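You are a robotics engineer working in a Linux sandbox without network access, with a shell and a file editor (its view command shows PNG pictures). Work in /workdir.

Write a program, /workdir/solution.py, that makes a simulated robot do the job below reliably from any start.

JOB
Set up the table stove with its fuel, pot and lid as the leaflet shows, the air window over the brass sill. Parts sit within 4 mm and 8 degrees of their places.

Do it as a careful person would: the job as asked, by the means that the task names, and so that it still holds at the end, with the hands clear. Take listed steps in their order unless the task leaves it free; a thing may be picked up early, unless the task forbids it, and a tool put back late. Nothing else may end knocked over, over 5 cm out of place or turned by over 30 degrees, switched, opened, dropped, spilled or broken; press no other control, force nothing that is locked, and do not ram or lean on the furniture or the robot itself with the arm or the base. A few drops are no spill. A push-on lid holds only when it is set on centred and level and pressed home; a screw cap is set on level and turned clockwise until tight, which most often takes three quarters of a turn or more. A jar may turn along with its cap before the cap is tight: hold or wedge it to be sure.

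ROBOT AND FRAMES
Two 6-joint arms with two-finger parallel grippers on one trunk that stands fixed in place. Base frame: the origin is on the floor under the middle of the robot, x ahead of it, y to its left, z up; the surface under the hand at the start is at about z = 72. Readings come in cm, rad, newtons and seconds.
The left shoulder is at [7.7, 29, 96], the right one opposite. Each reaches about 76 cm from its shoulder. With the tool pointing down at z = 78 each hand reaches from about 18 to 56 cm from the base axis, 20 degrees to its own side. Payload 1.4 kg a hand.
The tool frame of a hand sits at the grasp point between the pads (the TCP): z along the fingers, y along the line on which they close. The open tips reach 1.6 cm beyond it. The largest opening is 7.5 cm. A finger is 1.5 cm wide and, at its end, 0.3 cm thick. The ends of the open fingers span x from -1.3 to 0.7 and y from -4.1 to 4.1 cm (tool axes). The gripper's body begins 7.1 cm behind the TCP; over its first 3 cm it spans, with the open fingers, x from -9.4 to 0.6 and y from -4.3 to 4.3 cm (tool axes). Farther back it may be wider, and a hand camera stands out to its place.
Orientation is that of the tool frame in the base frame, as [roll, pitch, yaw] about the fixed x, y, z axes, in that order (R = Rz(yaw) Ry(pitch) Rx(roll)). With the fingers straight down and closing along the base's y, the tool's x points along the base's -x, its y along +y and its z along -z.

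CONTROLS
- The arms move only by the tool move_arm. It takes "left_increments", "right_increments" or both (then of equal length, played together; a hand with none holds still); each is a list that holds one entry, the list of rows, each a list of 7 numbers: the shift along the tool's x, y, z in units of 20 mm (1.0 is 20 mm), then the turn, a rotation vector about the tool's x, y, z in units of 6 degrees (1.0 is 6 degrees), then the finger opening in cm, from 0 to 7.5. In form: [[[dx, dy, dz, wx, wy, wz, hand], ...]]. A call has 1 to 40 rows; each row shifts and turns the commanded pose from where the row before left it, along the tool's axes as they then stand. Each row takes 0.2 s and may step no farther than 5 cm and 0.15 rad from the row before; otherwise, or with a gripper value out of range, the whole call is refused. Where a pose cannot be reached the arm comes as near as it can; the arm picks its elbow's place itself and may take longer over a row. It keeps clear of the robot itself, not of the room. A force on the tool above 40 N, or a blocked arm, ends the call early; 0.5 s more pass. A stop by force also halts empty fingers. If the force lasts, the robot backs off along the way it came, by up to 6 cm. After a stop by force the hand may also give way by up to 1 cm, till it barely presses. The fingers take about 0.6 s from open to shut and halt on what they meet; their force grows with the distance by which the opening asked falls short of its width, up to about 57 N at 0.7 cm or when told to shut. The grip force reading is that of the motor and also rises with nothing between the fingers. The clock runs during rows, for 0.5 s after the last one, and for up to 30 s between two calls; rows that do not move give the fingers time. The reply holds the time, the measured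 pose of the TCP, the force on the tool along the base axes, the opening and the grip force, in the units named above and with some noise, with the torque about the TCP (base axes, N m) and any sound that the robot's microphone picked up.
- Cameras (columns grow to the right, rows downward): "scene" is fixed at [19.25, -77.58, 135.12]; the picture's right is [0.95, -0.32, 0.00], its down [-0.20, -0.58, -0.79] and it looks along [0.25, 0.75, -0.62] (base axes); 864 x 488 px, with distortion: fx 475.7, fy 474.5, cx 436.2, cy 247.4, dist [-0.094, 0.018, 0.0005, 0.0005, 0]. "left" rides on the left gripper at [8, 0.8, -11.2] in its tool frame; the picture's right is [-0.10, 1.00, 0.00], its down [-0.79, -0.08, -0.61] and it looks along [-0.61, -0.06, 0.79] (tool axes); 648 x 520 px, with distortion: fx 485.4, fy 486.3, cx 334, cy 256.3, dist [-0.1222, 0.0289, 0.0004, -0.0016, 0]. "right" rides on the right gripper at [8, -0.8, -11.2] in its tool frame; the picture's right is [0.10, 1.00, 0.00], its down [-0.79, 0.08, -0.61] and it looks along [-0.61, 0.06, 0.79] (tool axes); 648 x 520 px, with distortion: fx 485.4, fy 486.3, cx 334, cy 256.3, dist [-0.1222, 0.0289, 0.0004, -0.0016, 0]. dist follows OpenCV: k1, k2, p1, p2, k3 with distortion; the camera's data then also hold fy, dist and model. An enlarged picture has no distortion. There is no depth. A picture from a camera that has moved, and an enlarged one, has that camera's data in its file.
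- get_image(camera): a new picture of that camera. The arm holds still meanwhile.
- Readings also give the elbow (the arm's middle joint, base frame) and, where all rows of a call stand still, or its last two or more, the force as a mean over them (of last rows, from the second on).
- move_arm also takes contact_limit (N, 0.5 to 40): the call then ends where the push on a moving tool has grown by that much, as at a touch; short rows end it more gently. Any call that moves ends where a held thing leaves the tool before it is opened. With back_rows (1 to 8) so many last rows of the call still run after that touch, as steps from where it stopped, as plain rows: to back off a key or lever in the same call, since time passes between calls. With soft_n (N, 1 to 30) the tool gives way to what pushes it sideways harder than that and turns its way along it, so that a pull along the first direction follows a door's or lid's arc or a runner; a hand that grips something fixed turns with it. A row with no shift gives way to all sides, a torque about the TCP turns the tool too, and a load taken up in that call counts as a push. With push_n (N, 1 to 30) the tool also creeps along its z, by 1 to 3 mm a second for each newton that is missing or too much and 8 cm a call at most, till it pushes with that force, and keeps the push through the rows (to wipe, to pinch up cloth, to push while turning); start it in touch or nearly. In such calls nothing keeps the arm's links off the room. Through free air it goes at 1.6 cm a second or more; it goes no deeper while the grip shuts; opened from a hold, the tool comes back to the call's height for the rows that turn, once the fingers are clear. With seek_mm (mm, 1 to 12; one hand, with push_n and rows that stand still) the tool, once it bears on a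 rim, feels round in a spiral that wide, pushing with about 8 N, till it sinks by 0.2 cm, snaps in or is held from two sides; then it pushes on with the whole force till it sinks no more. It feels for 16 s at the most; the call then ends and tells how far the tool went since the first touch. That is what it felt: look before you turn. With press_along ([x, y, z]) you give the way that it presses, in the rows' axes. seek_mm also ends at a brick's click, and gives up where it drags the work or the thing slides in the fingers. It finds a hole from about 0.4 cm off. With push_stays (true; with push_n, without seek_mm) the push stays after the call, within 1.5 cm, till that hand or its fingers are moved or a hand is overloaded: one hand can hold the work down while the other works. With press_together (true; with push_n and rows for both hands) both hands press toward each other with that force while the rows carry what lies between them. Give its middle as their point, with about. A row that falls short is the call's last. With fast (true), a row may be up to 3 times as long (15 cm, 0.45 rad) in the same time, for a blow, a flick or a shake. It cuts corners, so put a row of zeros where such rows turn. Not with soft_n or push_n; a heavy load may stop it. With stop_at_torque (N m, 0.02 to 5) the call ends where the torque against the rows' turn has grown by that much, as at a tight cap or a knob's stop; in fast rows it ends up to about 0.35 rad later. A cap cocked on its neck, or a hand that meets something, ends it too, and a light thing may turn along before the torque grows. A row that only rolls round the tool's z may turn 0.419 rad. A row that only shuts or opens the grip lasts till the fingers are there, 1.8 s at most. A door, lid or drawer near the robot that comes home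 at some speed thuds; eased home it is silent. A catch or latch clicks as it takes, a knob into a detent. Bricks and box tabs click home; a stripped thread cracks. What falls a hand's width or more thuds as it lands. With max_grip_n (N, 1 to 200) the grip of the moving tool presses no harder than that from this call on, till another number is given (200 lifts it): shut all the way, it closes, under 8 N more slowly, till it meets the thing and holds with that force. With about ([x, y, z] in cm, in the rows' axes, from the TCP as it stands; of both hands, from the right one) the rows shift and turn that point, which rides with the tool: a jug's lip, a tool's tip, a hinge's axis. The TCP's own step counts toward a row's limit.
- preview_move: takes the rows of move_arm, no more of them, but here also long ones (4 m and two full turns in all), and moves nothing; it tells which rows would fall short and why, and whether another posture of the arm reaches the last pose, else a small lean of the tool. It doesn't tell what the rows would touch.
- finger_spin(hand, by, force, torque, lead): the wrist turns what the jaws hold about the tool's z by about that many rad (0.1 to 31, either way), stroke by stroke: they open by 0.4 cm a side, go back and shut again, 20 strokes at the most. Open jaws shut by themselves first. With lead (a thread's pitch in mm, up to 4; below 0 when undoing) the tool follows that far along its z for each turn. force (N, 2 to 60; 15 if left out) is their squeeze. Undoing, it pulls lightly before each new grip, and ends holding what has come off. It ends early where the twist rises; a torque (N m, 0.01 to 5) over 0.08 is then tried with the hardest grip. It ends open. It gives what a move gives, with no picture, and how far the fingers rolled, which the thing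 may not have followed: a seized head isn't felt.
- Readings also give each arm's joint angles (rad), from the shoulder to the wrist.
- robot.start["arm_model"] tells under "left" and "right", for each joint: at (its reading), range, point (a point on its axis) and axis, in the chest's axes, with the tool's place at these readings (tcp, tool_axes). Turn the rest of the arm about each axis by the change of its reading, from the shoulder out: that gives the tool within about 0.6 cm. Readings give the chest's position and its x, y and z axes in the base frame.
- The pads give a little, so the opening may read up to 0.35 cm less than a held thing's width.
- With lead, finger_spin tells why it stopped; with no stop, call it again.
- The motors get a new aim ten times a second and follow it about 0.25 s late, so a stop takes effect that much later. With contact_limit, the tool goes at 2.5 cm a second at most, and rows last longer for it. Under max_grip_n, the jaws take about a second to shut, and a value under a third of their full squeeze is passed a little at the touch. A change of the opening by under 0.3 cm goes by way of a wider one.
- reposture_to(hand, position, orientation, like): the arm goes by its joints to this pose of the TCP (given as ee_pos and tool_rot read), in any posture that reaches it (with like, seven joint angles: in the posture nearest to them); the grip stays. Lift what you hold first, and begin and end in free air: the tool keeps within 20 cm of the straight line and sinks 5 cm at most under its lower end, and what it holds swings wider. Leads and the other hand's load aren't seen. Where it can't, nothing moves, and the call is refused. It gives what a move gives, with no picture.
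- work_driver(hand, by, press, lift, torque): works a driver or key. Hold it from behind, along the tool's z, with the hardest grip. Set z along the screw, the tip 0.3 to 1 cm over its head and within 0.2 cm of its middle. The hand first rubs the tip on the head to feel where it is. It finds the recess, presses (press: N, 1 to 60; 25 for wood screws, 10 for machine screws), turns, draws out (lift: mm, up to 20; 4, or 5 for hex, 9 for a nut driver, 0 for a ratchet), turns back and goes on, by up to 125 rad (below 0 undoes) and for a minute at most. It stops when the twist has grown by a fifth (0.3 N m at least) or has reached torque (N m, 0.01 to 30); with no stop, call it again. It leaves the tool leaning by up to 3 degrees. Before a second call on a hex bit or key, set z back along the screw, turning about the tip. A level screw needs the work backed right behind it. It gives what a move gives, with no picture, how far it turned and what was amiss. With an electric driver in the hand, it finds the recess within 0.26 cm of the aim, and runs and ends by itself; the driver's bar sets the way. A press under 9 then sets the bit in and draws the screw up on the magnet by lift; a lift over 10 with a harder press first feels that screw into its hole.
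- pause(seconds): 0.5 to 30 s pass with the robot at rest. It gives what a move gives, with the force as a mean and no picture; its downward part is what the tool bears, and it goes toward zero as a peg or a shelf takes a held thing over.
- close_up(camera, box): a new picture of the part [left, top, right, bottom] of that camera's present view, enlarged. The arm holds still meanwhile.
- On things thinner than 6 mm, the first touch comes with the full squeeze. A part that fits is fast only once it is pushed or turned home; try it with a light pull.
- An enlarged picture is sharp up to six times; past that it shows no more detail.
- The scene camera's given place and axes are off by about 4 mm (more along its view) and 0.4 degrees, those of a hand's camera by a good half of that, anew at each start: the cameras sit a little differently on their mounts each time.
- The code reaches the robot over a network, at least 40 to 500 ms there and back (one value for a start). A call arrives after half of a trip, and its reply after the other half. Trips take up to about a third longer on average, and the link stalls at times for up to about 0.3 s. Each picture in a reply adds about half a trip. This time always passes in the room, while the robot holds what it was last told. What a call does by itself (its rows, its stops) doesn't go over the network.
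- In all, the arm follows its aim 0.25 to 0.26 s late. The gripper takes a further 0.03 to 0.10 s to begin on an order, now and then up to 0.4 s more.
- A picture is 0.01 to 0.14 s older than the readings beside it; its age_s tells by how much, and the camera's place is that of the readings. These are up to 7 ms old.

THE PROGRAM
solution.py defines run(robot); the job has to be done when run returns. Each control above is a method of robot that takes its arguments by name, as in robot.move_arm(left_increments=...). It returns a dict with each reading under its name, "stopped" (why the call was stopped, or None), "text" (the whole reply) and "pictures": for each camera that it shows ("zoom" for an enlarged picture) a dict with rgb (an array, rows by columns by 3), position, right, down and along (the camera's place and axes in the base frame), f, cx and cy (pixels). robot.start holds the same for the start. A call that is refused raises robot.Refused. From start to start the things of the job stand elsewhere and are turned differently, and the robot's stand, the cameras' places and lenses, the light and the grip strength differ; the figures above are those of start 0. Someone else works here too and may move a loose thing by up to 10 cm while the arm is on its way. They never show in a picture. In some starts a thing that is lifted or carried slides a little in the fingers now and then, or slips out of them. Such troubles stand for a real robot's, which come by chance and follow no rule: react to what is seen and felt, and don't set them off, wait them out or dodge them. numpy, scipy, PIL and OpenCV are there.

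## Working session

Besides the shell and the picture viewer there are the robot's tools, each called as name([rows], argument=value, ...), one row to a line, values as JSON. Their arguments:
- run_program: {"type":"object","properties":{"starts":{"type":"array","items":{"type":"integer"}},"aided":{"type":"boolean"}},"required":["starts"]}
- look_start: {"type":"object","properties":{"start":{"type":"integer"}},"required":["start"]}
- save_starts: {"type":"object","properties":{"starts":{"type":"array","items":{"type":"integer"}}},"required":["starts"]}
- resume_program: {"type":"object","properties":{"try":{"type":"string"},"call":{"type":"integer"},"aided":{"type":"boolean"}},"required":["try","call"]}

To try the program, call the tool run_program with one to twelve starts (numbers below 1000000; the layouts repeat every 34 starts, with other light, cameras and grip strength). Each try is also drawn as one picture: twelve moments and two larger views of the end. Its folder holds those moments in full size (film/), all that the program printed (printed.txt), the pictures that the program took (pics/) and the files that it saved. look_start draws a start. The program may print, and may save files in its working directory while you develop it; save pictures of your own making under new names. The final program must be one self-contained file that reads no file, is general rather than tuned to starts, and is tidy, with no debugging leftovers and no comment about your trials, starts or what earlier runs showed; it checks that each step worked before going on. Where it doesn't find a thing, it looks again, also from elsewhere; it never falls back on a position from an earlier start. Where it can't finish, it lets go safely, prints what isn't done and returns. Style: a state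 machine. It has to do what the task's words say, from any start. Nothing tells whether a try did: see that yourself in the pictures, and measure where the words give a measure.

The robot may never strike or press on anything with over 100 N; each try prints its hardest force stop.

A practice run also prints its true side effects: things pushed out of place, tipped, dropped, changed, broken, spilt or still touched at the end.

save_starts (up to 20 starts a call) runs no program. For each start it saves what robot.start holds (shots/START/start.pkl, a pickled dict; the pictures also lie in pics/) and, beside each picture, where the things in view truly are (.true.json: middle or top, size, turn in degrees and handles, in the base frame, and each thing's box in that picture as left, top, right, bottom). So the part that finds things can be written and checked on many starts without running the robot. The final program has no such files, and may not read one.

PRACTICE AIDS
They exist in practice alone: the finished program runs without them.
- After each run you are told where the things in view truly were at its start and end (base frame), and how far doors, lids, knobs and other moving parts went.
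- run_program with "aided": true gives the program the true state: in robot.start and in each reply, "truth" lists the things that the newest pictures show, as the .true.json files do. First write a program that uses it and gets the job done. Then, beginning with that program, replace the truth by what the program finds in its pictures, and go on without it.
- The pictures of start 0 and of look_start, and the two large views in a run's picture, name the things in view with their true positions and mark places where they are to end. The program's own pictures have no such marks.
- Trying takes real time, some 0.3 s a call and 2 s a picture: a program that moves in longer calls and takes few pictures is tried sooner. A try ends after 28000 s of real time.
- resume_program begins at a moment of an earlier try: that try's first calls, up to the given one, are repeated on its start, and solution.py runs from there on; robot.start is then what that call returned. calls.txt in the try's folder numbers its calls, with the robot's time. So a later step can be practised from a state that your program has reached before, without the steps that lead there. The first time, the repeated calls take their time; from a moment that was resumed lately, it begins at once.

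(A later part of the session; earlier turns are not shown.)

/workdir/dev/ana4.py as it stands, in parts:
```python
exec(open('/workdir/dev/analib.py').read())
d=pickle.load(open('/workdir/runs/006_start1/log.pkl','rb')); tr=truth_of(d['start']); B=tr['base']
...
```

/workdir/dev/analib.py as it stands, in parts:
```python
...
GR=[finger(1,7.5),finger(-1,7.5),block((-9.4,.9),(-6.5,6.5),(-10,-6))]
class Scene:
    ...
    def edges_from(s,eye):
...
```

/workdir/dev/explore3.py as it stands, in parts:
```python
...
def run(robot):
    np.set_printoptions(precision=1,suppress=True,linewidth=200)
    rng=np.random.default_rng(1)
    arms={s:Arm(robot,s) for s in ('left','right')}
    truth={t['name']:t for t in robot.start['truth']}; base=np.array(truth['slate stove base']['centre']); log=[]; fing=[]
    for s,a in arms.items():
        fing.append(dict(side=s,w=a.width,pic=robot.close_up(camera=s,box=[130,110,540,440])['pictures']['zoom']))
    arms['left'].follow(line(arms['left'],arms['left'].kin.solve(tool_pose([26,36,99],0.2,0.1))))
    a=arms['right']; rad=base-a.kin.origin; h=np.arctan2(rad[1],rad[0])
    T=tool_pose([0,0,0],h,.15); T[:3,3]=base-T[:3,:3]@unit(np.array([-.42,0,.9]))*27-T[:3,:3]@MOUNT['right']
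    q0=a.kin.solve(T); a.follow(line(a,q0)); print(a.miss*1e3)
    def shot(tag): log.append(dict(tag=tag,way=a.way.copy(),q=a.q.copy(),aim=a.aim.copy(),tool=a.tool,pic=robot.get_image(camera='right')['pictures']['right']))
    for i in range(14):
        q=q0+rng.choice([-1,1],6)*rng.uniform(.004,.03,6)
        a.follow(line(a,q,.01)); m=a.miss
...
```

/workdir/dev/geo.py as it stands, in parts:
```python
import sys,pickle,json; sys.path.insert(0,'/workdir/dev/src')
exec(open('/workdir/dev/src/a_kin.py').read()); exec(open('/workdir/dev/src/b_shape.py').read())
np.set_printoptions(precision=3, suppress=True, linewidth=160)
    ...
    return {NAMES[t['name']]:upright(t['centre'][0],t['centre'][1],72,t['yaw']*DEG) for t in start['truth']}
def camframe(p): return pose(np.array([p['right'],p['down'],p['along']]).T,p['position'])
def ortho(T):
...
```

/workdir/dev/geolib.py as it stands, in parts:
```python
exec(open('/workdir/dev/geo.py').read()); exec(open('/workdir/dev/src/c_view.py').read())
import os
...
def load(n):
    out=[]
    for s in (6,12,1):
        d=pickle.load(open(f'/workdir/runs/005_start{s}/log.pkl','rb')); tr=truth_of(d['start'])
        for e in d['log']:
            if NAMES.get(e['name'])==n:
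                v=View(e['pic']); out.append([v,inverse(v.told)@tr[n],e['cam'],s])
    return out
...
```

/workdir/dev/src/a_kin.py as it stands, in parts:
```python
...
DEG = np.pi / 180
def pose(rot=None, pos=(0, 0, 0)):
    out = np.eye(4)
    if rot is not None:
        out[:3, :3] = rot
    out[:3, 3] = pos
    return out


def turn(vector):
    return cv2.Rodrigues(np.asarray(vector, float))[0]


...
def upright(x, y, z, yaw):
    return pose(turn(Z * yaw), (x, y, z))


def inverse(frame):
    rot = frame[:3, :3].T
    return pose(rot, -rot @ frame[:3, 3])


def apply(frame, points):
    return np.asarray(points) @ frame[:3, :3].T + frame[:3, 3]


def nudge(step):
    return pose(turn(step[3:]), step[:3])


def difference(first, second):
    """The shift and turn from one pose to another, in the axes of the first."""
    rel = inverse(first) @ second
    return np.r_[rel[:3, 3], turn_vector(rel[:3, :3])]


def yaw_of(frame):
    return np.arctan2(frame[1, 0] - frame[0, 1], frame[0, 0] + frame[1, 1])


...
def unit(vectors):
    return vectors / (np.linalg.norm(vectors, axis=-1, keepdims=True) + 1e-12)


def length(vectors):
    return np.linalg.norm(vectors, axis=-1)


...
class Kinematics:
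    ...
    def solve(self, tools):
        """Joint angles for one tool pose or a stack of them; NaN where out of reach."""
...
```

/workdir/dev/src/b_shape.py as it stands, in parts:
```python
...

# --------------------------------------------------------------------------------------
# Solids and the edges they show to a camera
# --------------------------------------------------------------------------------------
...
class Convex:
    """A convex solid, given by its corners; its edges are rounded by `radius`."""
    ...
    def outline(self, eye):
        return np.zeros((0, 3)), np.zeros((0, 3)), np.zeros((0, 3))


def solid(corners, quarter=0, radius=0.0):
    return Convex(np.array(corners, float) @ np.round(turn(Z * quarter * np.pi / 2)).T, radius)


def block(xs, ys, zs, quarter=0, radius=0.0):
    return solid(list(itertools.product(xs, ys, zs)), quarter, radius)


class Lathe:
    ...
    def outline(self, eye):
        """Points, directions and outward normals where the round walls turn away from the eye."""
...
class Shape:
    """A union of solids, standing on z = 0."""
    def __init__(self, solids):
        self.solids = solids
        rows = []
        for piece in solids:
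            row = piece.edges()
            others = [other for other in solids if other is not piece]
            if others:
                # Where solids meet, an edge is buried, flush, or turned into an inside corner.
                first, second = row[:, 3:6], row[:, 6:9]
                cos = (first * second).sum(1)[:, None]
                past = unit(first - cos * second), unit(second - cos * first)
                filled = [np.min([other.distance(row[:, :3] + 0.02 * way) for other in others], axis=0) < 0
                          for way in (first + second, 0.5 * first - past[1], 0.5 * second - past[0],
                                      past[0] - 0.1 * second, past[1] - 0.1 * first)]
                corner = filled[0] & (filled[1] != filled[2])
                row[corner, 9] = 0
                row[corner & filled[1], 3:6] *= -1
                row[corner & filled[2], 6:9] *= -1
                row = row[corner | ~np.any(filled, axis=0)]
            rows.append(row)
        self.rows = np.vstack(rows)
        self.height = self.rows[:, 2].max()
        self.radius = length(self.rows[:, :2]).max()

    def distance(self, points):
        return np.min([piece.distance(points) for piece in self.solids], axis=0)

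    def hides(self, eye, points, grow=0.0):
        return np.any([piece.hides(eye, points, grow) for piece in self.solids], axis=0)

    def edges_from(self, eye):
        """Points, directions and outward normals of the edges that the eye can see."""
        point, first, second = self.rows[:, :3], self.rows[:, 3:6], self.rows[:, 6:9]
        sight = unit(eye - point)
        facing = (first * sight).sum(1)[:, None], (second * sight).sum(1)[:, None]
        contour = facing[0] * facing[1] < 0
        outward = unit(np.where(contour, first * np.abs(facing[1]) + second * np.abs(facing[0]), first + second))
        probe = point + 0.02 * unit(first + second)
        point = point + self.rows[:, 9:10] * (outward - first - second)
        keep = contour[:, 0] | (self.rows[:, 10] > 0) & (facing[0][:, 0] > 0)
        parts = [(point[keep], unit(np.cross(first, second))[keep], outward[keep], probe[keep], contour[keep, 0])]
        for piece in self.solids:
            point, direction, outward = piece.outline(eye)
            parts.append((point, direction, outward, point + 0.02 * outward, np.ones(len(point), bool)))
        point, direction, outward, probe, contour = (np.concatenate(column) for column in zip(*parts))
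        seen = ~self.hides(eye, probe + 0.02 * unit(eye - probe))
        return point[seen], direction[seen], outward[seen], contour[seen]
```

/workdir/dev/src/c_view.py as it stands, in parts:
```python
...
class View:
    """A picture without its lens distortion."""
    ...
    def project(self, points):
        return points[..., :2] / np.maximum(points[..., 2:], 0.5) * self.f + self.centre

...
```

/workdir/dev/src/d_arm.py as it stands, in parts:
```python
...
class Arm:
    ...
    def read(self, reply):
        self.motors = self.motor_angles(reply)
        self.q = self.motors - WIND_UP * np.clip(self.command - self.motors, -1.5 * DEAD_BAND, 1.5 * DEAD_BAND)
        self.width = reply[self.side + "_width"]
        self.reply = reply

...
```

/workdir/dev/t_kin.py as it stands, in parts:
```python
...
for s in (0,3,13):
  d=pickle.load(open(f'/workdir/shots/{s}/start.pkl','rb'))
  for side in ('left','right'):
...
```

View /workdir/dev/m.png

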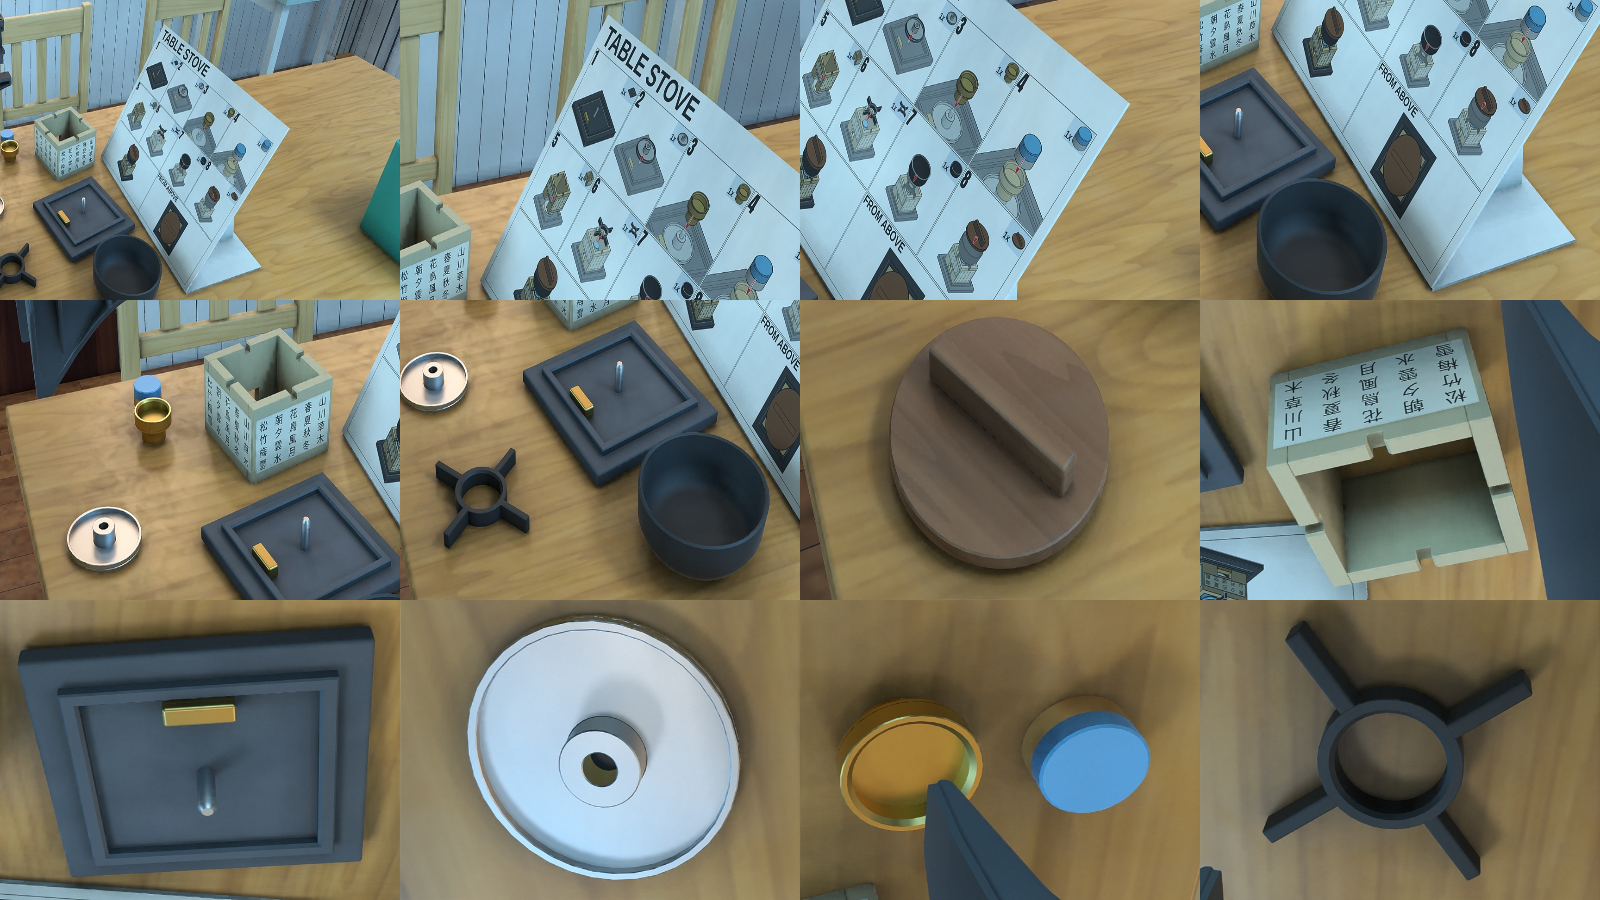

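```bash
cd /workdir; python3 -c "
import cv2,glob,numpy as np
a=cv2.imread('runs/002_start0/pics/004_zoom.png'); b=cv2.imread('runs/002_start0/pics/003_zoom.png')
cv2.imwrite('dev/m.png',np.vstack([cv2.resize(x,None,fx=1.6,fy=1.6,interpolation=cv2.INTER_CUBIC) for x in(a,b)]))
"; python3 - <<'E'
import pickle
d=pickle.load(open('/workdir/runs/005_start6/log.pkl','rb'))
print([(e['name'],e['cam']) for e in d['log']])
E
```

```text
[('fingers', 'left'), ('fingers', 'left'), ('fingers', 'left'), ('fingers', 'left'), ('gripper', 'scene'), ('fingers', 'right'), ('fingers', 'right'), ('fingers', 'right'), ('fingers', 'right'), ('gripper', 'scene'), ('slate stove base', 'scene'), ('round ash pan', 'scene'), ('brass fire cup', 'scene'), ('blue fuel tablet', 'scene'), ('clay stove', 'scene'), ('iron cross trivet', 'scene'), ('black stew pot', 'scene'), ('wooden pot lid', 'scene'), ('slate stove base', 'right'), ('slate stove base', 'right'), ('round ash pan', 'left'), ('brass fire cup', 'left'), ('blue fuel tablet', 'left'), ('blue fuel tablet', 'left'), ('clay stove', 'left'), ('clay stove', 'left'), ('iron cross trivet', 'right'), ('black stew pot', 'right'), ('black stew pot', 'right'), ('wooden pot lid', 'right')]
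```

View /workdir/dev/m.png

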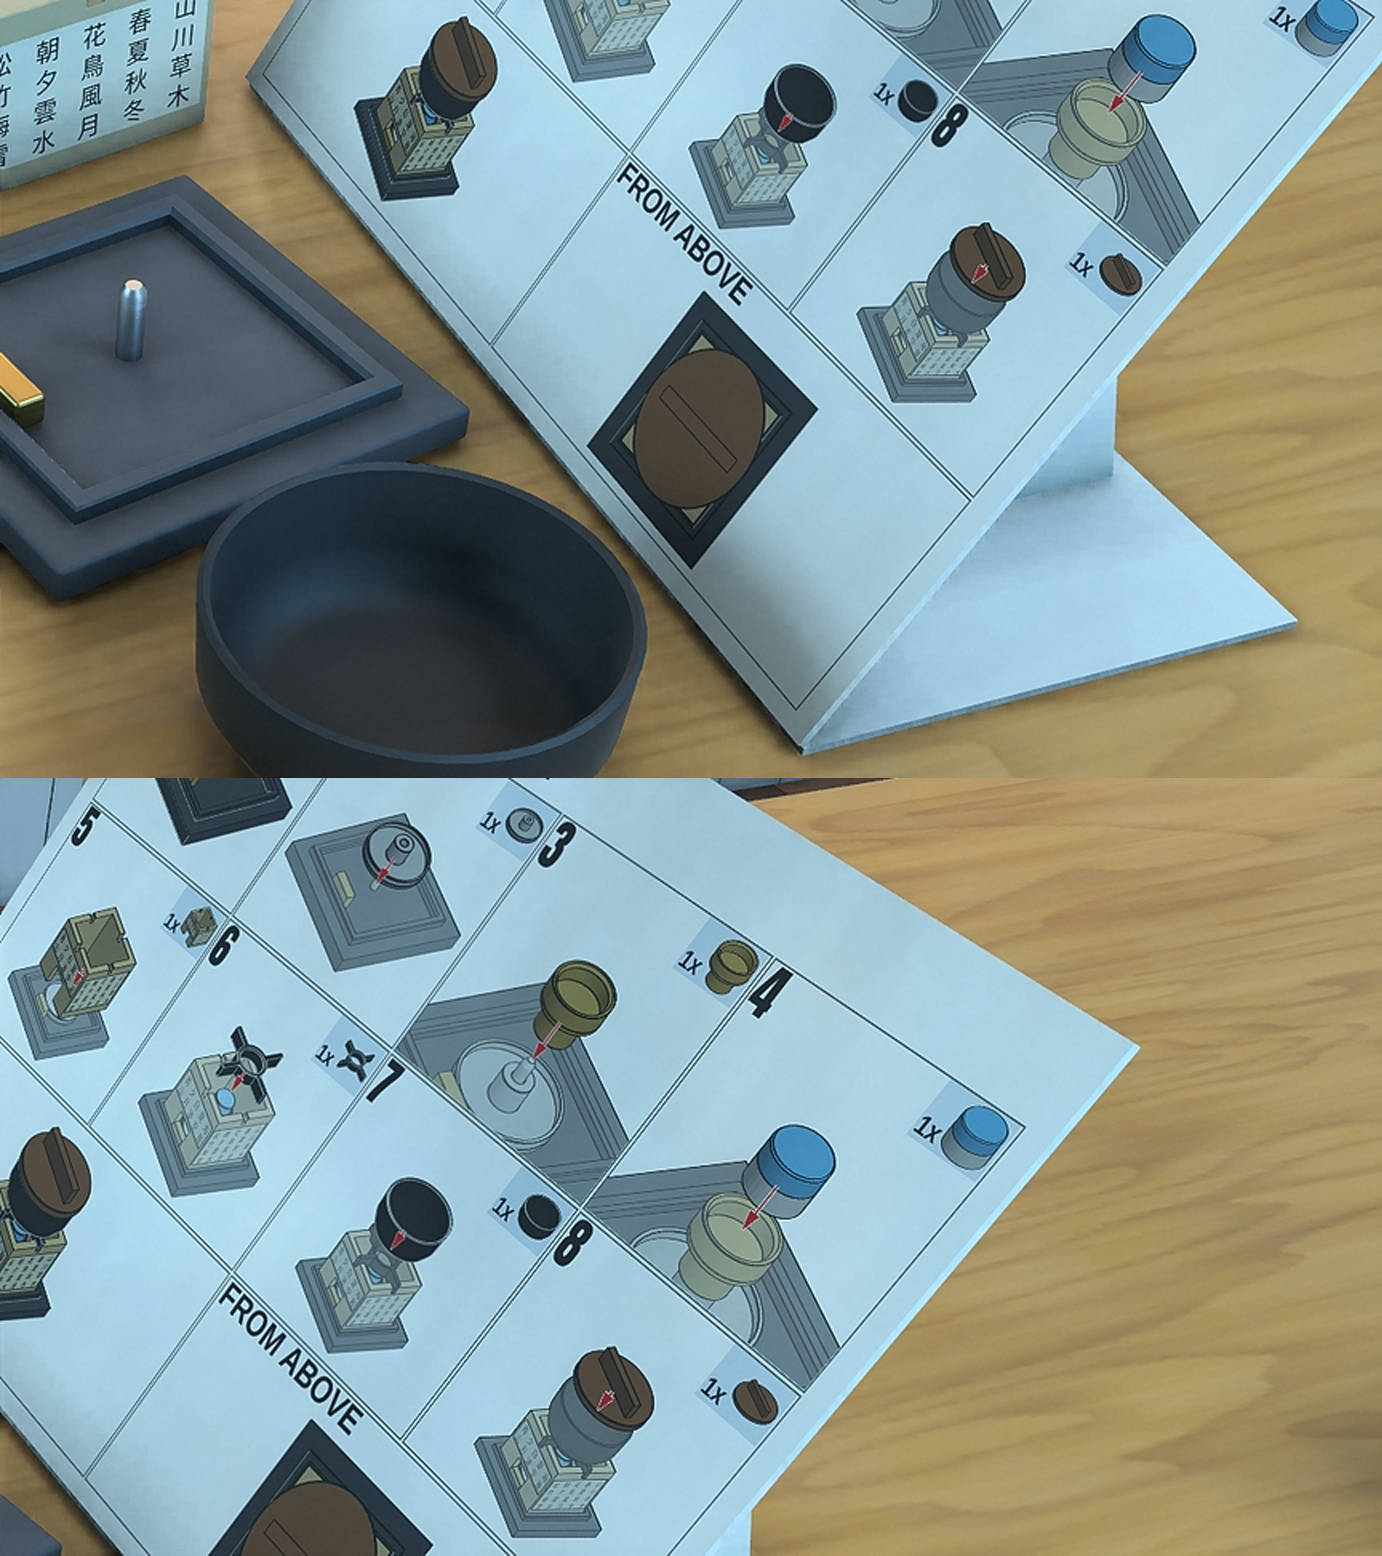

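```bash
cd /workdir; cat > dev/f0.py <<'E'
exec(open('/workdir/dev/analib.py').read())
MOUNT={'left':pose(turn([-0.496,-0.5474,1.6016]),[7.965,0.77,-11.213]),'right':pose(turn([-0.5335,-0.4836,1.4158]),[7.9945,-0.7862,-11.0169])}
ims=[]
for s,side in ((0,'left'),(3,'right')):
    st=pickle.load(open(f'/workdir/shots/{s}/start.pkl','rb')); v=View(st['pictures'][side])
    im=(255*(v.rgb[...,::-1]/255.)**.6).astype(np.uint8); im=cv2.resize(im,None,fx=2,fy=2,interpolation=cv2.INTER_CUBIC)
    rel=inverse(MOUNT[side])
    for g in GR:
        p=Shape([g]).edges_from(MOUNT[side][:3,3])[0]
        for u in v.project(apply(rel,p))*2+.5: cv2.circle(im,(int(u[0]),int(u[1])),2,(0,0,255),-1)
    ims.append(im[340:])
cv2.imwrite('/workdir/dev/m.png',np.vstack(ims))
E
python3 dev/f0.py
```

```text
(no output)
```

View /workdir/dev/m.png

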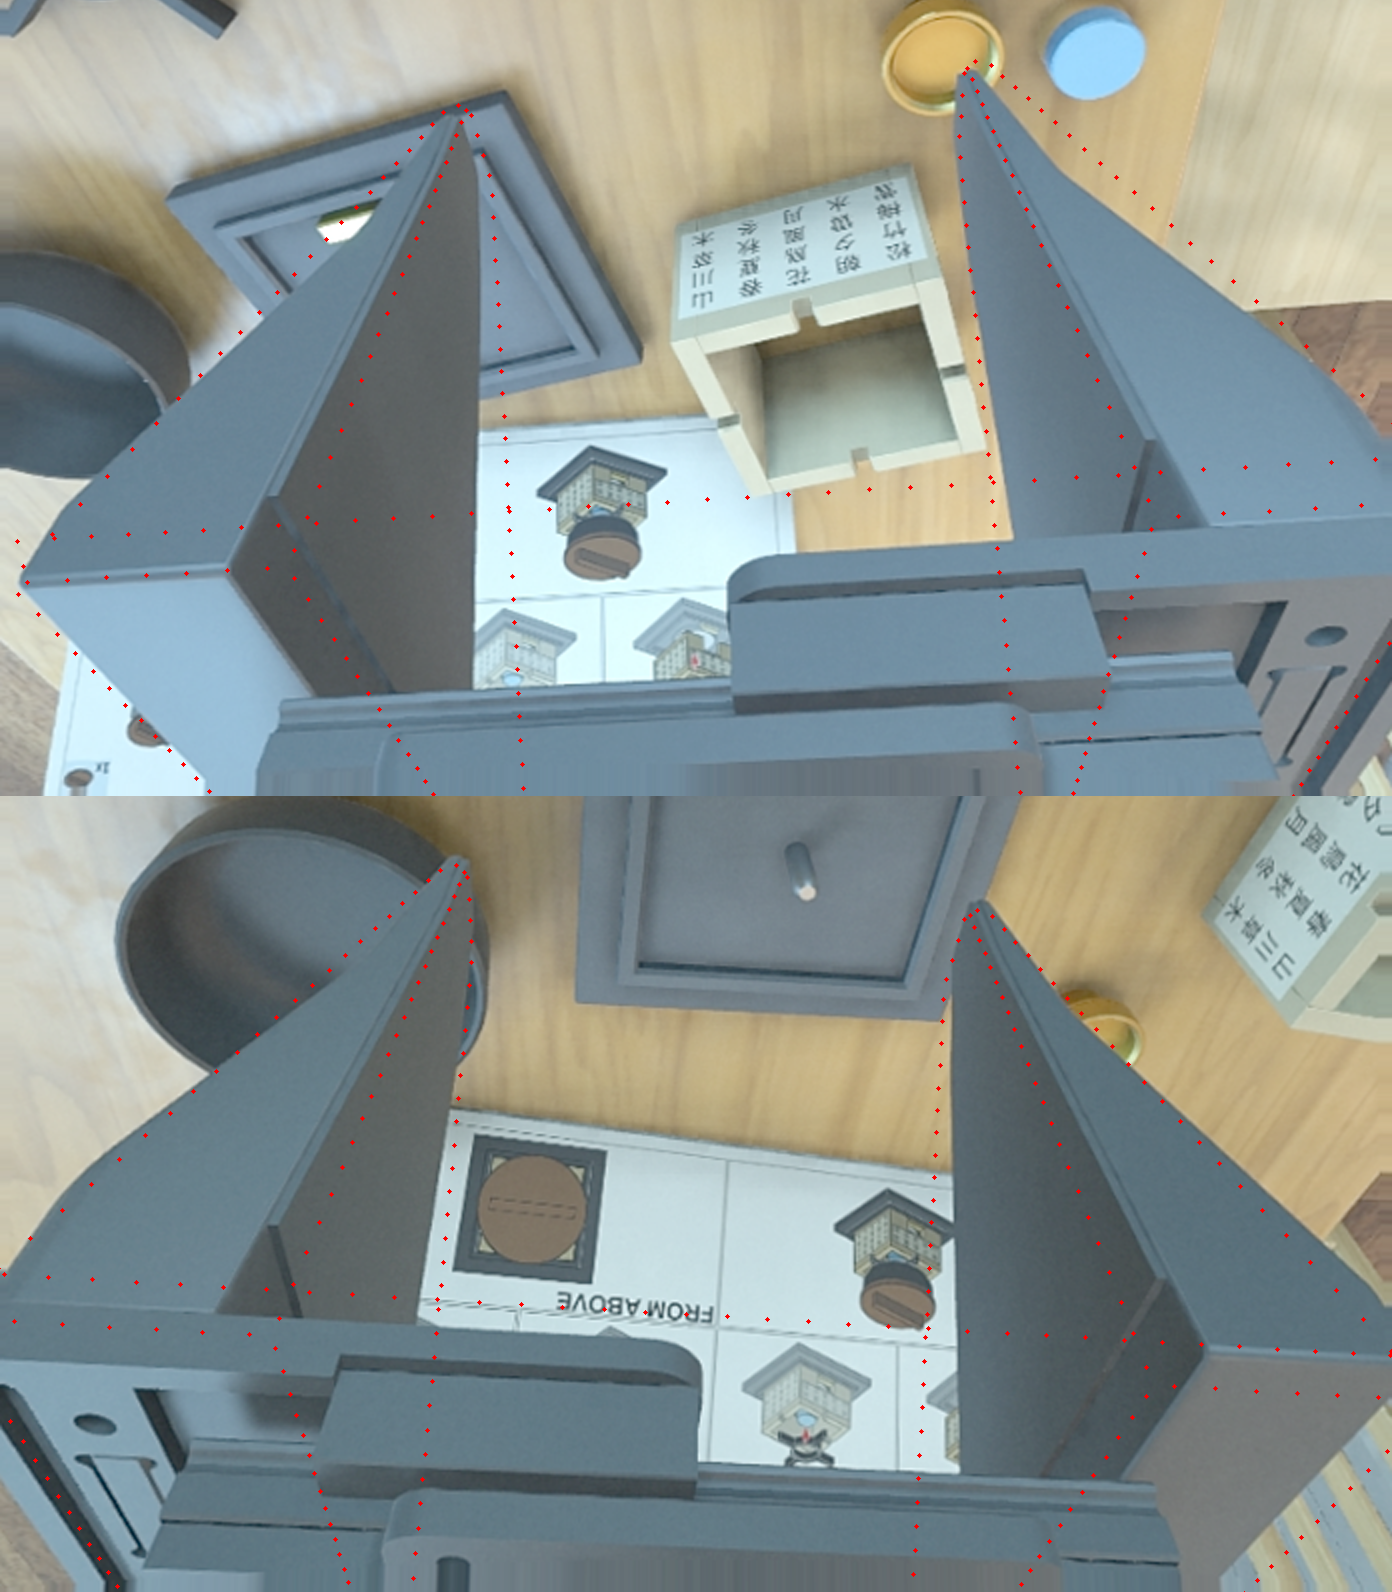

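```bash
cd /workdir; mkdir -p dev/old; cp dev/src/*.py dev/old/; sed -i "s#/workdir/dev/src/#/workdir/dev/old/#g" dev/geo.py dev/geolib.py dev/geofit.py dev/analib.py
cat > dev/src/0_head.py <<'E'
"""Sets up the table stove as its leaflet shows: pan, cup, tablet, stove, trivet, pot and lid.

The parts are found by fitting their edges to the pictures. A Kalman filter keeps their poses, and
with them the errors of the arms and cameras. For each part a state machine finds it, plans a grip,
carries it over its seat, lines it up under the eye of the other hand, lowers it and checks it.
Lengths are in cm, angles in rad.
"""
import itertools
from dataclasses import dataclass
from enum import Enum, auto
from functools import cached_property

import cv2
import numpy as np
from scipy.spatial import ConvexHull
from scipy.spatial.transform import Rotation

E
python3 - <<'E'
import re
a=open('/workdir/dev/src/a_kin.py').read()
a=a[a.index('# ---'):]
a=a.replace('''def yaw_of(frame):''','''def adjoint(frame):
    """Carries a small shift and turn out of the axes of this pose into those of its parent."""
    rot = frame[:3, :3]
    return np.block([[rot, np.cross(frame[:3, 3], rot.T).T], [np.zeros((3, 3)), rot]])


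def yaw_of(frame):''')
a=a.replace('''# --------------------------------------------------------------------------------------
# Arm kin''','''def ring(radius, height, count=16):
    angles = 2 * np.pi * np.arange(count) / count
    return np.c_[radius * np.cos(angles), radius * np.sin(angles), np.full(count, height)]


def grid(xs, ys, zs):
    return np.array(list(itertools.product(xs, ys, zs)), float)


def spread(sideways, upward, lean, yaw):
    """The covariance of a pose with these standard deviations."""
    return np.diag(np.array([sideways, sideways, upward, lean, lean, yaw]) ** 2)


# --------------------------------------------------------------------------------------
# Arm kin''')
open('/workdir/dev/src/a_kin.py','w').write(a)
b=open('/workdir/dev/src/b_shape.py').read()
b='\n\n'+b[b.index('# ---'):]
b=b.replace("solid(list(itertools.product(xs, ys, zs)), quarter, radius)","solid(grid(xs, ys, zs), quarter, radius)")
i=b.index('        self.rows = np.vstack(rows)\n')
b=b[:i]+'''        self.rows = np.vstack(rows)
        self.points = self.rows[:, :3]
        self.height = self.points[:, 2].max()
        self.radius = length(self.points[:, :2]).max()
        self.middle = (self.points.min(axis=0) + self.points.max(axis=0)) / 2
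        self.extent = length(self.points - self.middle).max()

    def distance(self, points):
        """How far the points lie outside; for those well away, a lower bound."""
        gap = np.maximum(length(points[..., :2]) - self.radius, points[..., 2] - self.height)
        near = gap < 3
        if near.any():
            gap[near] = np.min([piece.distance(points[near]) for piece in self.solids], axis=0)
        return gap

    def hides(self, eye, points, grow=0.0):
        hidden = passes_through(eye, points, self.middle[None], self.extent + grow)
        if hidden.any():
            hidden[hidden] = np.any([piece.hides(eye, points[hidden], grow) for piece in self.solids], axis=0)
        return hidden

    def edges_from(self, eye):
        """Points and directions of the edges that the eye can see."""
        first, second = self.rows[:, 3:6], self.rows[:, 6:9]
        sight = unit(eye - self.points)
        facing = (first * sight).sum(1)[:, None], (second * sight).sum(1)[:, None]
        contour = facing[0] * facing[1] < 0
        outward = unit(np.where(contour, first * np.abs(facing[1]) + second * np.abs(facing[0]), first + second))
        probe = self.points + 0.02 * unit(first + second)
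        point = self.points + self.rows[:, 9:10] * (outward - first - second)
        keep = contour[:, 0] | (self.rows[:, 10] > 0) & (facing[0][:, 0] > 0)
        found = [(point[keep], unit(np.cross(first, second))[keep], probe[keep])]
        for piece in self.solids:
            point, direction, outward = piece.outline(eye)
            found.append((point, direction, point + 0.02 * outward))
        point, direction, probe = (np.concatenate(column) for column in zip(*found))
        seen = ~self.hides(eye, probe + 0.02 * unit(eye - probe))
        return point[seen], direction[seen]


def passes_through(eye, points, centres, radii):
    """Whether the line from the eye to each point meets one of these balls."""
    rays, centres = points - eye, centres - eye
    squared = (rays ** 2).sum(1)[:, None]
    along = rays @ centres.T
    share = np.clip(along / squared, 0, 1)
    return ((centres ** 2).sum(1) - 2 * share * along + share ** 2 * squared < radii ** 2).any(axis=1)
'''
open('/workdir/dev/src/b_shape.py','w').write(b)
E
cat > dev/src/c_view.py <<'E'


# --------------------------------------------------------------------------------------
# Pictures, and the fit of a shape's edges to one
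# --------------------------------------------------------------------------------------

DIRECTIONS = 8
HALF_CONTRAST = 0.03


def camera_pose(picture):
    axes = np.array([picture["right"], picture["down"], picture["along"]]).T
    return pose(Rotation.from_matrix(axes).as_matrix(), picture["position"])


class View:
    """A picture without its lens distortion."""

    def __init__(self, picture):
        rgb = np.ascontiguousarray(picture["rgb"])
        self.f, self.centre = picture["f"], np.array([picture["cx"], picture["cy"]])
        self.valid = np.ones(rgb.shape[:2], np.uint8)
        if picture.get("dist") is not None:
            border = 24
            lens = np.array([[self.f, 0, self.centre[0]], [0, picture["fy"], self.centre[1]], [0, 0, 1]])
            self.centre = self.centre + border
            ideal = np.array([[self.f, 0, self.centre[0]], [0, self.f, self.centre[1]], [0, 0, 1]])
            size = (rgb.shape[1] + 2 * border, rgb.shape[0] + 2 * border)
            maps = cv2.initUndistortRectifyMap(lens, np.array(picture["dist"], float), None, ideal, size, cv2.CV_32FC1)
            rgb = cv2.remap(rgb, *maps, cv2.INTER_CUBIC, borderMode=cv2.BORDER_REPLICATE)
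            self.valid = cv2.remap(self.valid, *maps, cv2.INTER_NEAREST)
        self.valid = cv2.erode(self.valid, np.ones((5, 5), np.uint8), borderValue=0) > 0
        self.tone = cv2.GaussianBlur(np.log(rgb.astype(np.float32) + 25), (0, 0), 0.7)
        self.told = camera_pose(picture)

    def project(self, spots):
        return spots[..., :2] / np.maximum(spots[..., 2:], 0.5) * self.f + self.centre

    def indices(self, spots):
        """Rows and columns of these points in the camera's axes. The picture's rim is never valid."""
        pixels = np.clip(self.project(spots) + 0.5, 0, np.array(self.valid.shape[::-1]) - 1).astype(int)
        return pixels[..., 1], pixels[..., 0]

    def shows(self, spots):
        return self.valid[self.indices(spots)] & (spots[..., 2] > 1)

    @cached_property
    def edge_maps(self):
        """For ever coarser cells: whether an edge of each direction passes nearby, less the clutter around."""
        dx, dy = cv2.Sobel(self.tone, -1, 1, 0, scale=1 / 8), cv2.Sobel(self.tone, -1, 0, 1, scale=1 / 8)
        cos, sin = (dx * dx - dy * dy).sum(-1), 2 * (dx * dy).sum(-1)
        power = np.hypot(cos, sin) + 1e-9
        strength = self.valid * power / (power + HALF_CONTRAST ** 2)
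        angles = np.arange(DIRECTIONS, dtype=np.float32) * np.float32(2 * np.pi / DIRECTIONS)
        agreement = (cos / power)[..., None] * np.cos(angles) + (sin / power)[..., None] * np.sin(angles)
        layer = np.clip(2.2 * agreement - 1, 0, 1) * strength[..., None]
        maps = []
        for _ in range(6):
            layer = cv2.dilate(layer, np.ones((3, 3)) if not maps else np.ones((2, 2)))
            near = cv2.GaussianBlur(layer, (0, 0), 0.9)
            maps.append(near - 0.6 * cv2.blur(near, (11, 11)))
            layer = np.ascontiguousarray(np.pad(layer, ((0, 1), (0, 1), (0, 0)), "edge")[1::2, 1::2])
        return maps

    def contrast(self, pixels, normals, reach):
        """How fast the colour changes along each normal, at whole pixels out to `reach` both ways."""
        steps = np.arange(-reach - 1, reach + 2)[None, :, None] * normals[:, None, :]
        along = normals[:, ::-1] * [1.5, -1.5]
        profile = 0
        for side in (-1, 0, 1):
            spots = ((pixels + side * along)[:, None, :] + steps).astype(np.float32)
            profile = profile + cv2.remap(self.tone, spots[..., 0], spots[..., 1], cv2.INTER_LINEAR,
                                          borderMode=cv2.BORDER_REPLICATE) / 3
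        return length(profile[:, 2:] - profile[:, :-2]) / 2


def image_edges(view, relative, points, directions):
    """Pixels and normals of edge points, and how a small move of the shape shifts them along the normals."""
    spots, along = apply(relative, points), directions @ relative[:3, :3].T
    pixels = view.project(spots)
    normals = unit((view.project(spots + 0.01 * along) - pixels)[:, ::-1] * [1, -1])
    depth = np.maximum(spots[:, 2:], 0.5)
    push = np.c_[normals, -(normals * spots[:, :2]).sum(1) / depth[:, 0]] * view.f / depth @ relative[:3, :3]
    return pixels, normals, np.c_[push, np.cross(points, push)]


def contrast_peaks(contrast, most=6):
    """Offsets (pixels) and weights of the strongest edges along each normal."""
    left, middle, right = contrast[:, :-2], contrast[:, 1:-1], contrast[:, 2:]
    strength = np.where((middle > left) & (middle >= right), middle ** 2, 0)
    offset = np.arange(middle.shape[1]) - (middle.shape[1] - 1) / 2
    offset = offset + np.clip(0.5 * (left - right) / (left - 2 * middle + right - 1e-9), -0.5, 0.5)
    best = np.argsort(-strength, axis=1)[:, :most]
    strength = np.take_along_axis(strength, best, 1)
    return np.take_along_axis(offset, best, 1), strength / (strength + HALF_CONTRAST ** 2)


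@dataclass
class Match:
    """A shape's pose in a camera's axes, and what the picture says for it."""
    pose: np.ndarray
    score: float = 0.0
    share: float = 0.0
    weight: np.ndarray = None
    pull: np.ndarray = None


class EdgeFit:
    """Fits a shape to a view. `hidden` tells which points in the camera's axes other things cover."""

    FEWEST_POINTS = 14

    def __init__(self, view, shape, hidden):
        self.view, self.shape, self.hidden = view, shape, hidden

    def visible(self, relative):
        points, directions = self.shape.edges_from(inverse(relative)[:3, 3])
        spots = apply(relative, points)
        seen = self.view.shows(spots)
        seen[seen] = ~self.hidden(spots[seen])
        return points[seen], directions[seen], seen.mean() if seen.any() else 0.0

    def match(self, start, doubt):
        """The best pose near `start`, which has the covariance `doubt`."""
        points, directions, share = self.visible(start)
        if len(points) < self.FEWEST_POINTS:
            return Match(start, share=share)
        pick = np.linspace(0, len(points) - 1, min(len(points), 150)).astype(int)
        result = Match(self.search(start, doubt, points[pick], directions[pick]))
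        for widths in ((2.0, 1.6, 1.3, 1.0), (1.3, 1.0, 1.0, 1.0)):
            result = self.refine(result.pose, start, np.linalg.inv(doubt), widths)
        return result

    def search(self, start, doubt, points, directions):
        """Lets a swarm of poses climb from the coarse edge maps to the fine ones."""
        random, root = np.random.default_rng(0), np.linalg.cholesky(doubt)
        _, normals, slopes = image_edges(self.view, start, points, directions)
        bins = np.round(np.arctan2(normals[:, 1], normals[:, 0]) * DIRECTIONS / np.pi).astype(int) % DIRECTIONS
        effect = root.T @ slopes.T @ slopes @ root / len(points)
        coarsest = int(np.clip(np.log2(np.sqrt(np.trace(effect)) / 2 + 1e-9), 0, len(self.view.edge_maps) - 1))
        swarm, scatter = np.zeros((1, 6)), 1.3 * np.eye(6)
        for level in (coarsest, *range(coarsest, -1, -1), 0):
            count = 1500 if len(swarm) == 1 else 600
            young = swarm[random.integers(len(swarm), size=count)] + random.normal(size=(count, 6)) @ scatter.T
            swarm = np.vstack([swarm, young])
            steps = swarm @ root.T
            turns = start[:3, :3] @ Rotation.from_rotvec(steps[:, 3:]).as_matrix()
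            rows, columns = self.view.indices(points @ turns.transpose(0, 2, 1) + apply(start, steps[:, :3])[:, None])
            scores = self.view.edge_maps[level][rows >> level, columns >> level, bins].mean(axis=1)
            swarm = swarm[np.argsort(0.002 * (swarm ** 2).sum(1) - scores)[:25]]
            scatter = np.linalg.cholesky(np.linalg.inv(np.eye(6) + effect / (0.6 * 2 ** level) ** 2))
        return start @ nudge(root @ swarm[0])

    def refine(self, relative, start, firmness, widths):
        """Draws the edge points to the nearby peaks of contrast."""
        points, directions, share = self.visible(relative)
        if len(points) < self.FEWEST_POINTS:
            return Match(relative, share=share)
        pixels, normals, slopes = image_edges(self.view, relative, points, directions)
        blur = np.maximum(0.9, 0.025 * self.view.f / apply(relative, points)[:, 2:])
        reach = int(4 + 5 * np.median(blur))
        offsets, weights = contrast_peaks(self.view.contrast(pixels, normals, reach))
        home, step = difference(relative, start), np.zeros(6)
        for width in widths:
            votes = weights * np.exp(-0.5 * ((offsets - slopes @ step[:, None]) / (width * blur)) ** 2)
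            votes /= (votes.sum(1, keepdims=True) + 0.1) * (width * blur) ** 2 * max(1, len(points) / 60)
            weight, pull = slopes.T @ (slopes * votes.sum(1, keepdims=True)), slopes.T @ (votes * offsets).sum(1)
            step = np.linalg.solve(weight + firmness, pull + firmness @ home)
        hits = (weights * np.exp(-0.5 * ((offsets - slopes @ step[:, None]) / (1.3 * blur)) ** 2)).max(axis=1)
        chance = np.minimum(1, weights.sum(1) * 1.3 * blur[:, 0] * np.sqrt(2 * np.pi) / (2 * reach - 1))
        return Match(relative @ nudge(step), (hits - 0.5 * chance).mean(), share, weight, pull - weight @ step)
E
cat > dev/lib.py <<'E'
import sys,pickle,json,glob,time,os
def _load(*names):
    for f in sorted(glob.glob('/workdir/dev/src/*.py')):
        if not names or os.path.basename(f)[0] in names: exec(compile(open(f).read(),f,'exec'),globals())
_load(*os.environ.get('ONLY',''))
np.set_printoptions(precision=2, suppress=True, linewidth=170)
NAMES={'slate stove base':'base','round ash pan':'pan','brass fire cup':'cup','blue fuel tablet':'tablet','clay stove':'stove','iron cross trivet':'trivet','black stew pot':'pot','wooden pot lid':'lid','leaflet':'leaflet'}
def truth_of(things): return {NAMES[t['name']]:upright(t['centre'][0],t['centre'][1],t['foot_top_z'][0],t['yaw']*DEG) for t in things if t['name'] in NAMES}
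def shot(s):
    st=pickle.load(open(f'/workdir/shots/{s}/start.pkl','rb')); th={}
    for c in('left','right','scene'):
        for t in json.load(open(f'/workdir/shots/{s}/pics/000_{c}.true.json'))['things']: th[t['name']]=t
    return st,th
def rgb_of(v): return np.clip(np.exp(v.tone)-25,0,255).astype(np.uint8)
def overlay(v,items,scale=1,gamma=.7):
    im=cv2.resize((255*(rgb_of(v)[...,::-1]/255.)**gamma).astype(np.uint8),None,fx=scale,fy=scale,interpolation=cv2.INTER_CUBIC)
    for spots,col in items:
        for u in (v.project(spots)+.5)*scale-.5:
            if abs(u).max()<1e4: cv2.circle(im,(int(u[0]*16),int(u[1]*16)),14,col,-1,cv2.LINE_AA,4)
    return im
def tile(ims,n,path='/workdir/dev/m.png'):
    h=max(i.shape[0] for i in ims); w=max(i.shape[1] for i in ims)
    ims=[np.pad(i,((0,h-i.shape[0]),(0,w-i.shape[1]),(0,0))) for i in ims]
    while len(ims)%n: ims.append(ims[0]*0)
    cv2.imwrite(path,np.vstack([np.hstack(ims[i:i+n]) for i in range(0,len(ims),n)]))
E
ONLY=0abc python3 - <<'E'
exec(open('/workdir/dev/lib.py').read())
import collections
for s in range(20):
    st,th=shot(s); print(s,len(th),th.get('leaflet',{}).get('centre'),th.get('leaflet',{}).get('yaw'),np.array(st['pictures']['scene']['position']), [k for k in NAMES if k not in th],[k for k in th if k not in NAMES])
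E
```

```text
0 8 None None [ 19.25 -77.58 135.12] ['leaflet'] []
1 8 None None [ 23.6  -74.2  141.36] ['leaflet'] []
2 9 [68.1, -3.4, 85.3] -89.0 [ -25.15 -101.7   162.39] [] []
3 9 [70.7, -7.5, 85.3] -98.0 [  7.38  -6.94 172.43] [] []
4 8 None None [ 27.7  -28.53 175.79] ['leaflet'] []
5 9 [73.0, 6.9, 85.3] -93.0 [ 15.31 -12.43 173.53] [] []
6 9 [66.4, -6.1, 85.3] -95.0 [  9.63 -75.02 110.49] [] []
7 8 None None [ 26.63 -27.93 174.91] ['leaflet'] []
8 8 None None [  9.89  -2.32 175.96] ['leaflet'] []
9 8 None None [  6.89 -24.84 206.18] ['leaflet'] []
10 8 None None [  10.47 -116.59  150.74] ['leaflet'] []
11 9 [68.3, -16.8, 85.3] -82.0 [  3.16   0.49 172.95] [] []
12 8 None None [ 38.35  85.3  119.78] ['leaflet'] []
13 9 [74.8, -23.4, 85.3] -95.0 [ 15.58 -79.54 153.14] [] []
14 8 None None [  8.75  34.62 206.63] ['leaflet'] []
15 9 [71.0, 8.0, 85.3] -95.0 [ 17.79  70.71 147.51] [] []
16 8 None None [ 30.98  13.83 183.4 ] ['leaflet'] []
17 8 None None [ 19.9   -6.61 175.93] ['leaflet'] []
18 8 None None [ 16.35 -71.45 142.33] ['leaflet'] []
19 8 None None [ 32.94  23.08 175.37] ['leaflet'] []
```

```bash
cd /workdir; cat > dev/f1.py <<'E'
exec(open('/workdir/dev/lib.py').read())
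from scipy.spatial import cKDTree
MOUNT={'left':pose(turn([-0.496,-0.5474,1.6016]),[7.965,0.77,-11.213]),'right':pose(turn([-0.5335,-0.4836,1.4158]),[7.9945,-0.7862,-11.0169])}
# sections: z, near x, far x, inner y, outer y
P=dict(n0=.5,f0=-.7,i0=0.,o0=.3, z1=-1.3,n1=.7,f1=-3.4,i1=.06,o1=.8, n2=.7,f2=-7.,i2=.15,o2=2.3)
def fingers(p,w):
    S=[(1.6,p['n0'],p['f0'],p['i0'],p['o0']),(p['z1'],p['n1'],p['f1'],p['i1'],p['o1']),(-5.2,p['n2'],p['f2'],p['i2'],p['o2'])]
    out=[]
    for sg in(-1,1):
        for a,b in((0,1),(1,2)):
            out.append(Convex([(x,sg*(w/2+y),s[0]) for s in(S[a],S[b]) for x in s[1:3] for y in s[3:]]))
    sh=Shape(out); sh.rows[:,10]=0; keep=sh.rows[:,2]>-5; sh.rows=sh.rows[keep]; sh.points=sh.points[keep]
    return sh
obs=[]
for s in range(20):
    st,_=shot(s)
    for side in MOUNT: obs.append([View(st['pictures'][side]),inverse(MOUNT[side]),side,7.5,inverse(MOUNT[side])])
none=lambda s:np.zeros(len(s),bool)
def doubt(rel):
    A=adjoint(inverse(rel)); return A@spread(.28,.28,.0045,.0045)@A.T
keys=list(P)
for it in range(10):
    sh=fingers(P,7.5); alts=[fingers({**P,k:P[k]+1e-3},7.5) for k in keys]; m=len(keys)
    A=np.eye(m)*4; B=np.zeros(m); sc=[]
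    for o in obs:
        v=o[0]; F=EdgeFit(v,sh,none); D=doubt(o[4])
        r=F.match(o[4],D) if it in(0,3,6,9) else F.refine(o[1],o[4],np.linalg.inv(D),(2,1.5,1,1)); o[1]=r.pose; sc.append(r.score)
        eye=inverse(o[1])[:3,3]; pts,dirs=sh.edges_from(eye); px,nr,J=image_edges(v,o[1],pts,dirs)
        sig=max(1.2,6-it); off,w=contrast_peaks(v.contrast(px,nr,int(3*sig+3)),2); K=[]
        for a in alts:
            p2=a.edges_from(eye)[0]; dd,ii=cKDTree(p2).query(pts); dp=(p2[ii]-pts)/1e-3; dp[dd>5e-3]=0; K.append((dp*J[:,:3]).sum(1))
        K=np.array(K).T; k=w*np.exp(-.5*(off/sig)**2); k=k/(k.sum(1)+.1)[:,None]/sig**2
        F=np.c_[K,J]; H=F.T@(F*k.sum(1)[:,None]); g=F.T@(k*off).sum(1); H[m:,m:]+=np.linalg.inv(D); g[m:]+=np.linalg.inv(D)@difference(o[1],o[4])
        G=H[:m,m:]@np.linalg.inv(H[m:,m:]); A+=H[:m,:m]-G@H[m:,:m]; B+=g[:m]-G@g[m:]
    for k,x in zip(keys,np.linalg.solve(A,B)): P[k]+=float(np.clip(x,-.25,.25))
    print(it,np.mean(sc).round(2),np.min(sc).round(2),{k:round(x,2) for k,x in P.items()})
for side in MOUNT:
    d=np.array([inverse(o[1])[:3,3]-MOUNT[side][:3,3] for o in obs if o[2]==side]); print(side,d.mean(0),d.std(0))
sh=fingers(P,7.5)
tile([overlay(o[0],[(apply(o[1],sh.edges_from(inverse(o[1])[:3,3])[0]),(0,0,255))],2)[300:900] for o in (obs[0],obs[7])],1)
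E
ONLY=0abc python3 dev/f1.py
```

```text
0 0.41 0.37 {'n0': 0.56, 'f0': -0.82, 'i0': 0.01, 'o0': 0.24, 'z1': -1.32, 'n1': 0.76, 'f1': -3.15, 'i1': 0.01, 'o1': 0.73, 'n2': 0.68, 'f2': -6.75, 'i2': 0.16, 'o2': 2.39}
1 0.45 0.39 {'n0': 0.58, 'f0': -0.85, 'i0': 0.02, 'o0': 0.24, 'z1': -1.2, 'n1': 0.69, 'f1': -2.9, 'i1': 0.04, 'o1': 0.75, 'n2': 0.71, 'f2': -6.5, 'i2': 0.1, 'o2': 2.36}
2 0.52 0.45 {'n0': 0.61, 'f0': -0.83, 'i0': 0.01, 'o0': 0.25, 'z1': -1.23, 'n1': 0.69, 'f1': -2.97, 'i1': 0.07, 'o1': 0.75, 'n2': 0.69, 'f2': -6.25, 'i2': 0.02, 'o2': 2.39}
3 0.57 0.5 {'n0': 0.62, 'f0': -0.76, 'i0': 0.0, 'o0': 0.26, 'z1': -1.3, 'n1': 0.72, 'f1': -3.22, 'i1': 0.12, 'o1': 0.73, 'n2': 0.63, 'f2': -6.0, 'i2': -0.09, 'o2': 2.46}
4 0.58 0.52 {'n0': 0.62, 'f0': -0.73, 'i0': -0.0, 'o0': 0.26, 'z1': -1.45, 'n1': 0.8, 'f1': -3.38, 'i1': 0.14, 'o1': 0.69, 'n2': 0.67, 'f2': -5.75, 'i2': -0.17, 'o2': 2.42}
5 0.59 0.53 {'n0': 0.62, 'f0': -0.69, 'i0': -0.0, 'o0': 0.26, 'z1': -1.54, 'n1': 0.87, 'f1': -3.41, 'i1': 0.13, 'o1': 0.64, 'n2': 0.82, 'f2': -5.5, 'i2': -0.22, 'o2': 2.24}
6 0.6 0.53 {'n0': 0.63, 'f0': -0.67, 'i0': -0.01, 'o0': 0.26, 'z1': -1.58, 'n1': 0.89, 'f1': -3.44, 'i1': 0.13, 'o1': 0.63, 'n2': 0.81, 'f2': -5.4, 'i2': -0.22, 'o2': 2.26}
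7 0.6 0.53 {'n0': 0.63, 'f0': -0.67, 'i0': -0.01, 'o0': 0.26, 'z1': -1.58, 'n1': 0.9, 'f1': -3.47, 'i1': 0.14, 'o1': 0.63, 'n2': 0.81, 'f2': -5.29, 'i2': -0.23, 'o2': 2.26}
8 0.59 0.53 {'n0': 0.63, 'f0': -0.67, 'i0': -0.01, 'o0': 0.26, 'z1': -1.59, 'n1': 0.9, 'f1': -3.48, 'i1': 0.14, 'o1': 0.63, 'n2': 0.81, 'f2': -5.18, 'i2': -0.24, 'o2': 2.27}
9 0.61 0.56 {'n0': 0.63, 'f0': -0.68, 'i0': -0.01, 'o0': 0.26, 'z1': -1.58, 'n1': 0.89, 'f1': -3.47, 'i1': 0.14, 'o1': 0.64, 'n2': 0.8, 'f2': -5.04, 'i2': -0.24, 'o2': 2.27}
left [-0.   -0.    0.16] [0.18 0.15 0.2 ]
right [-0.    0.04 -0.14] [0.19 0.11 0.2 ]
```

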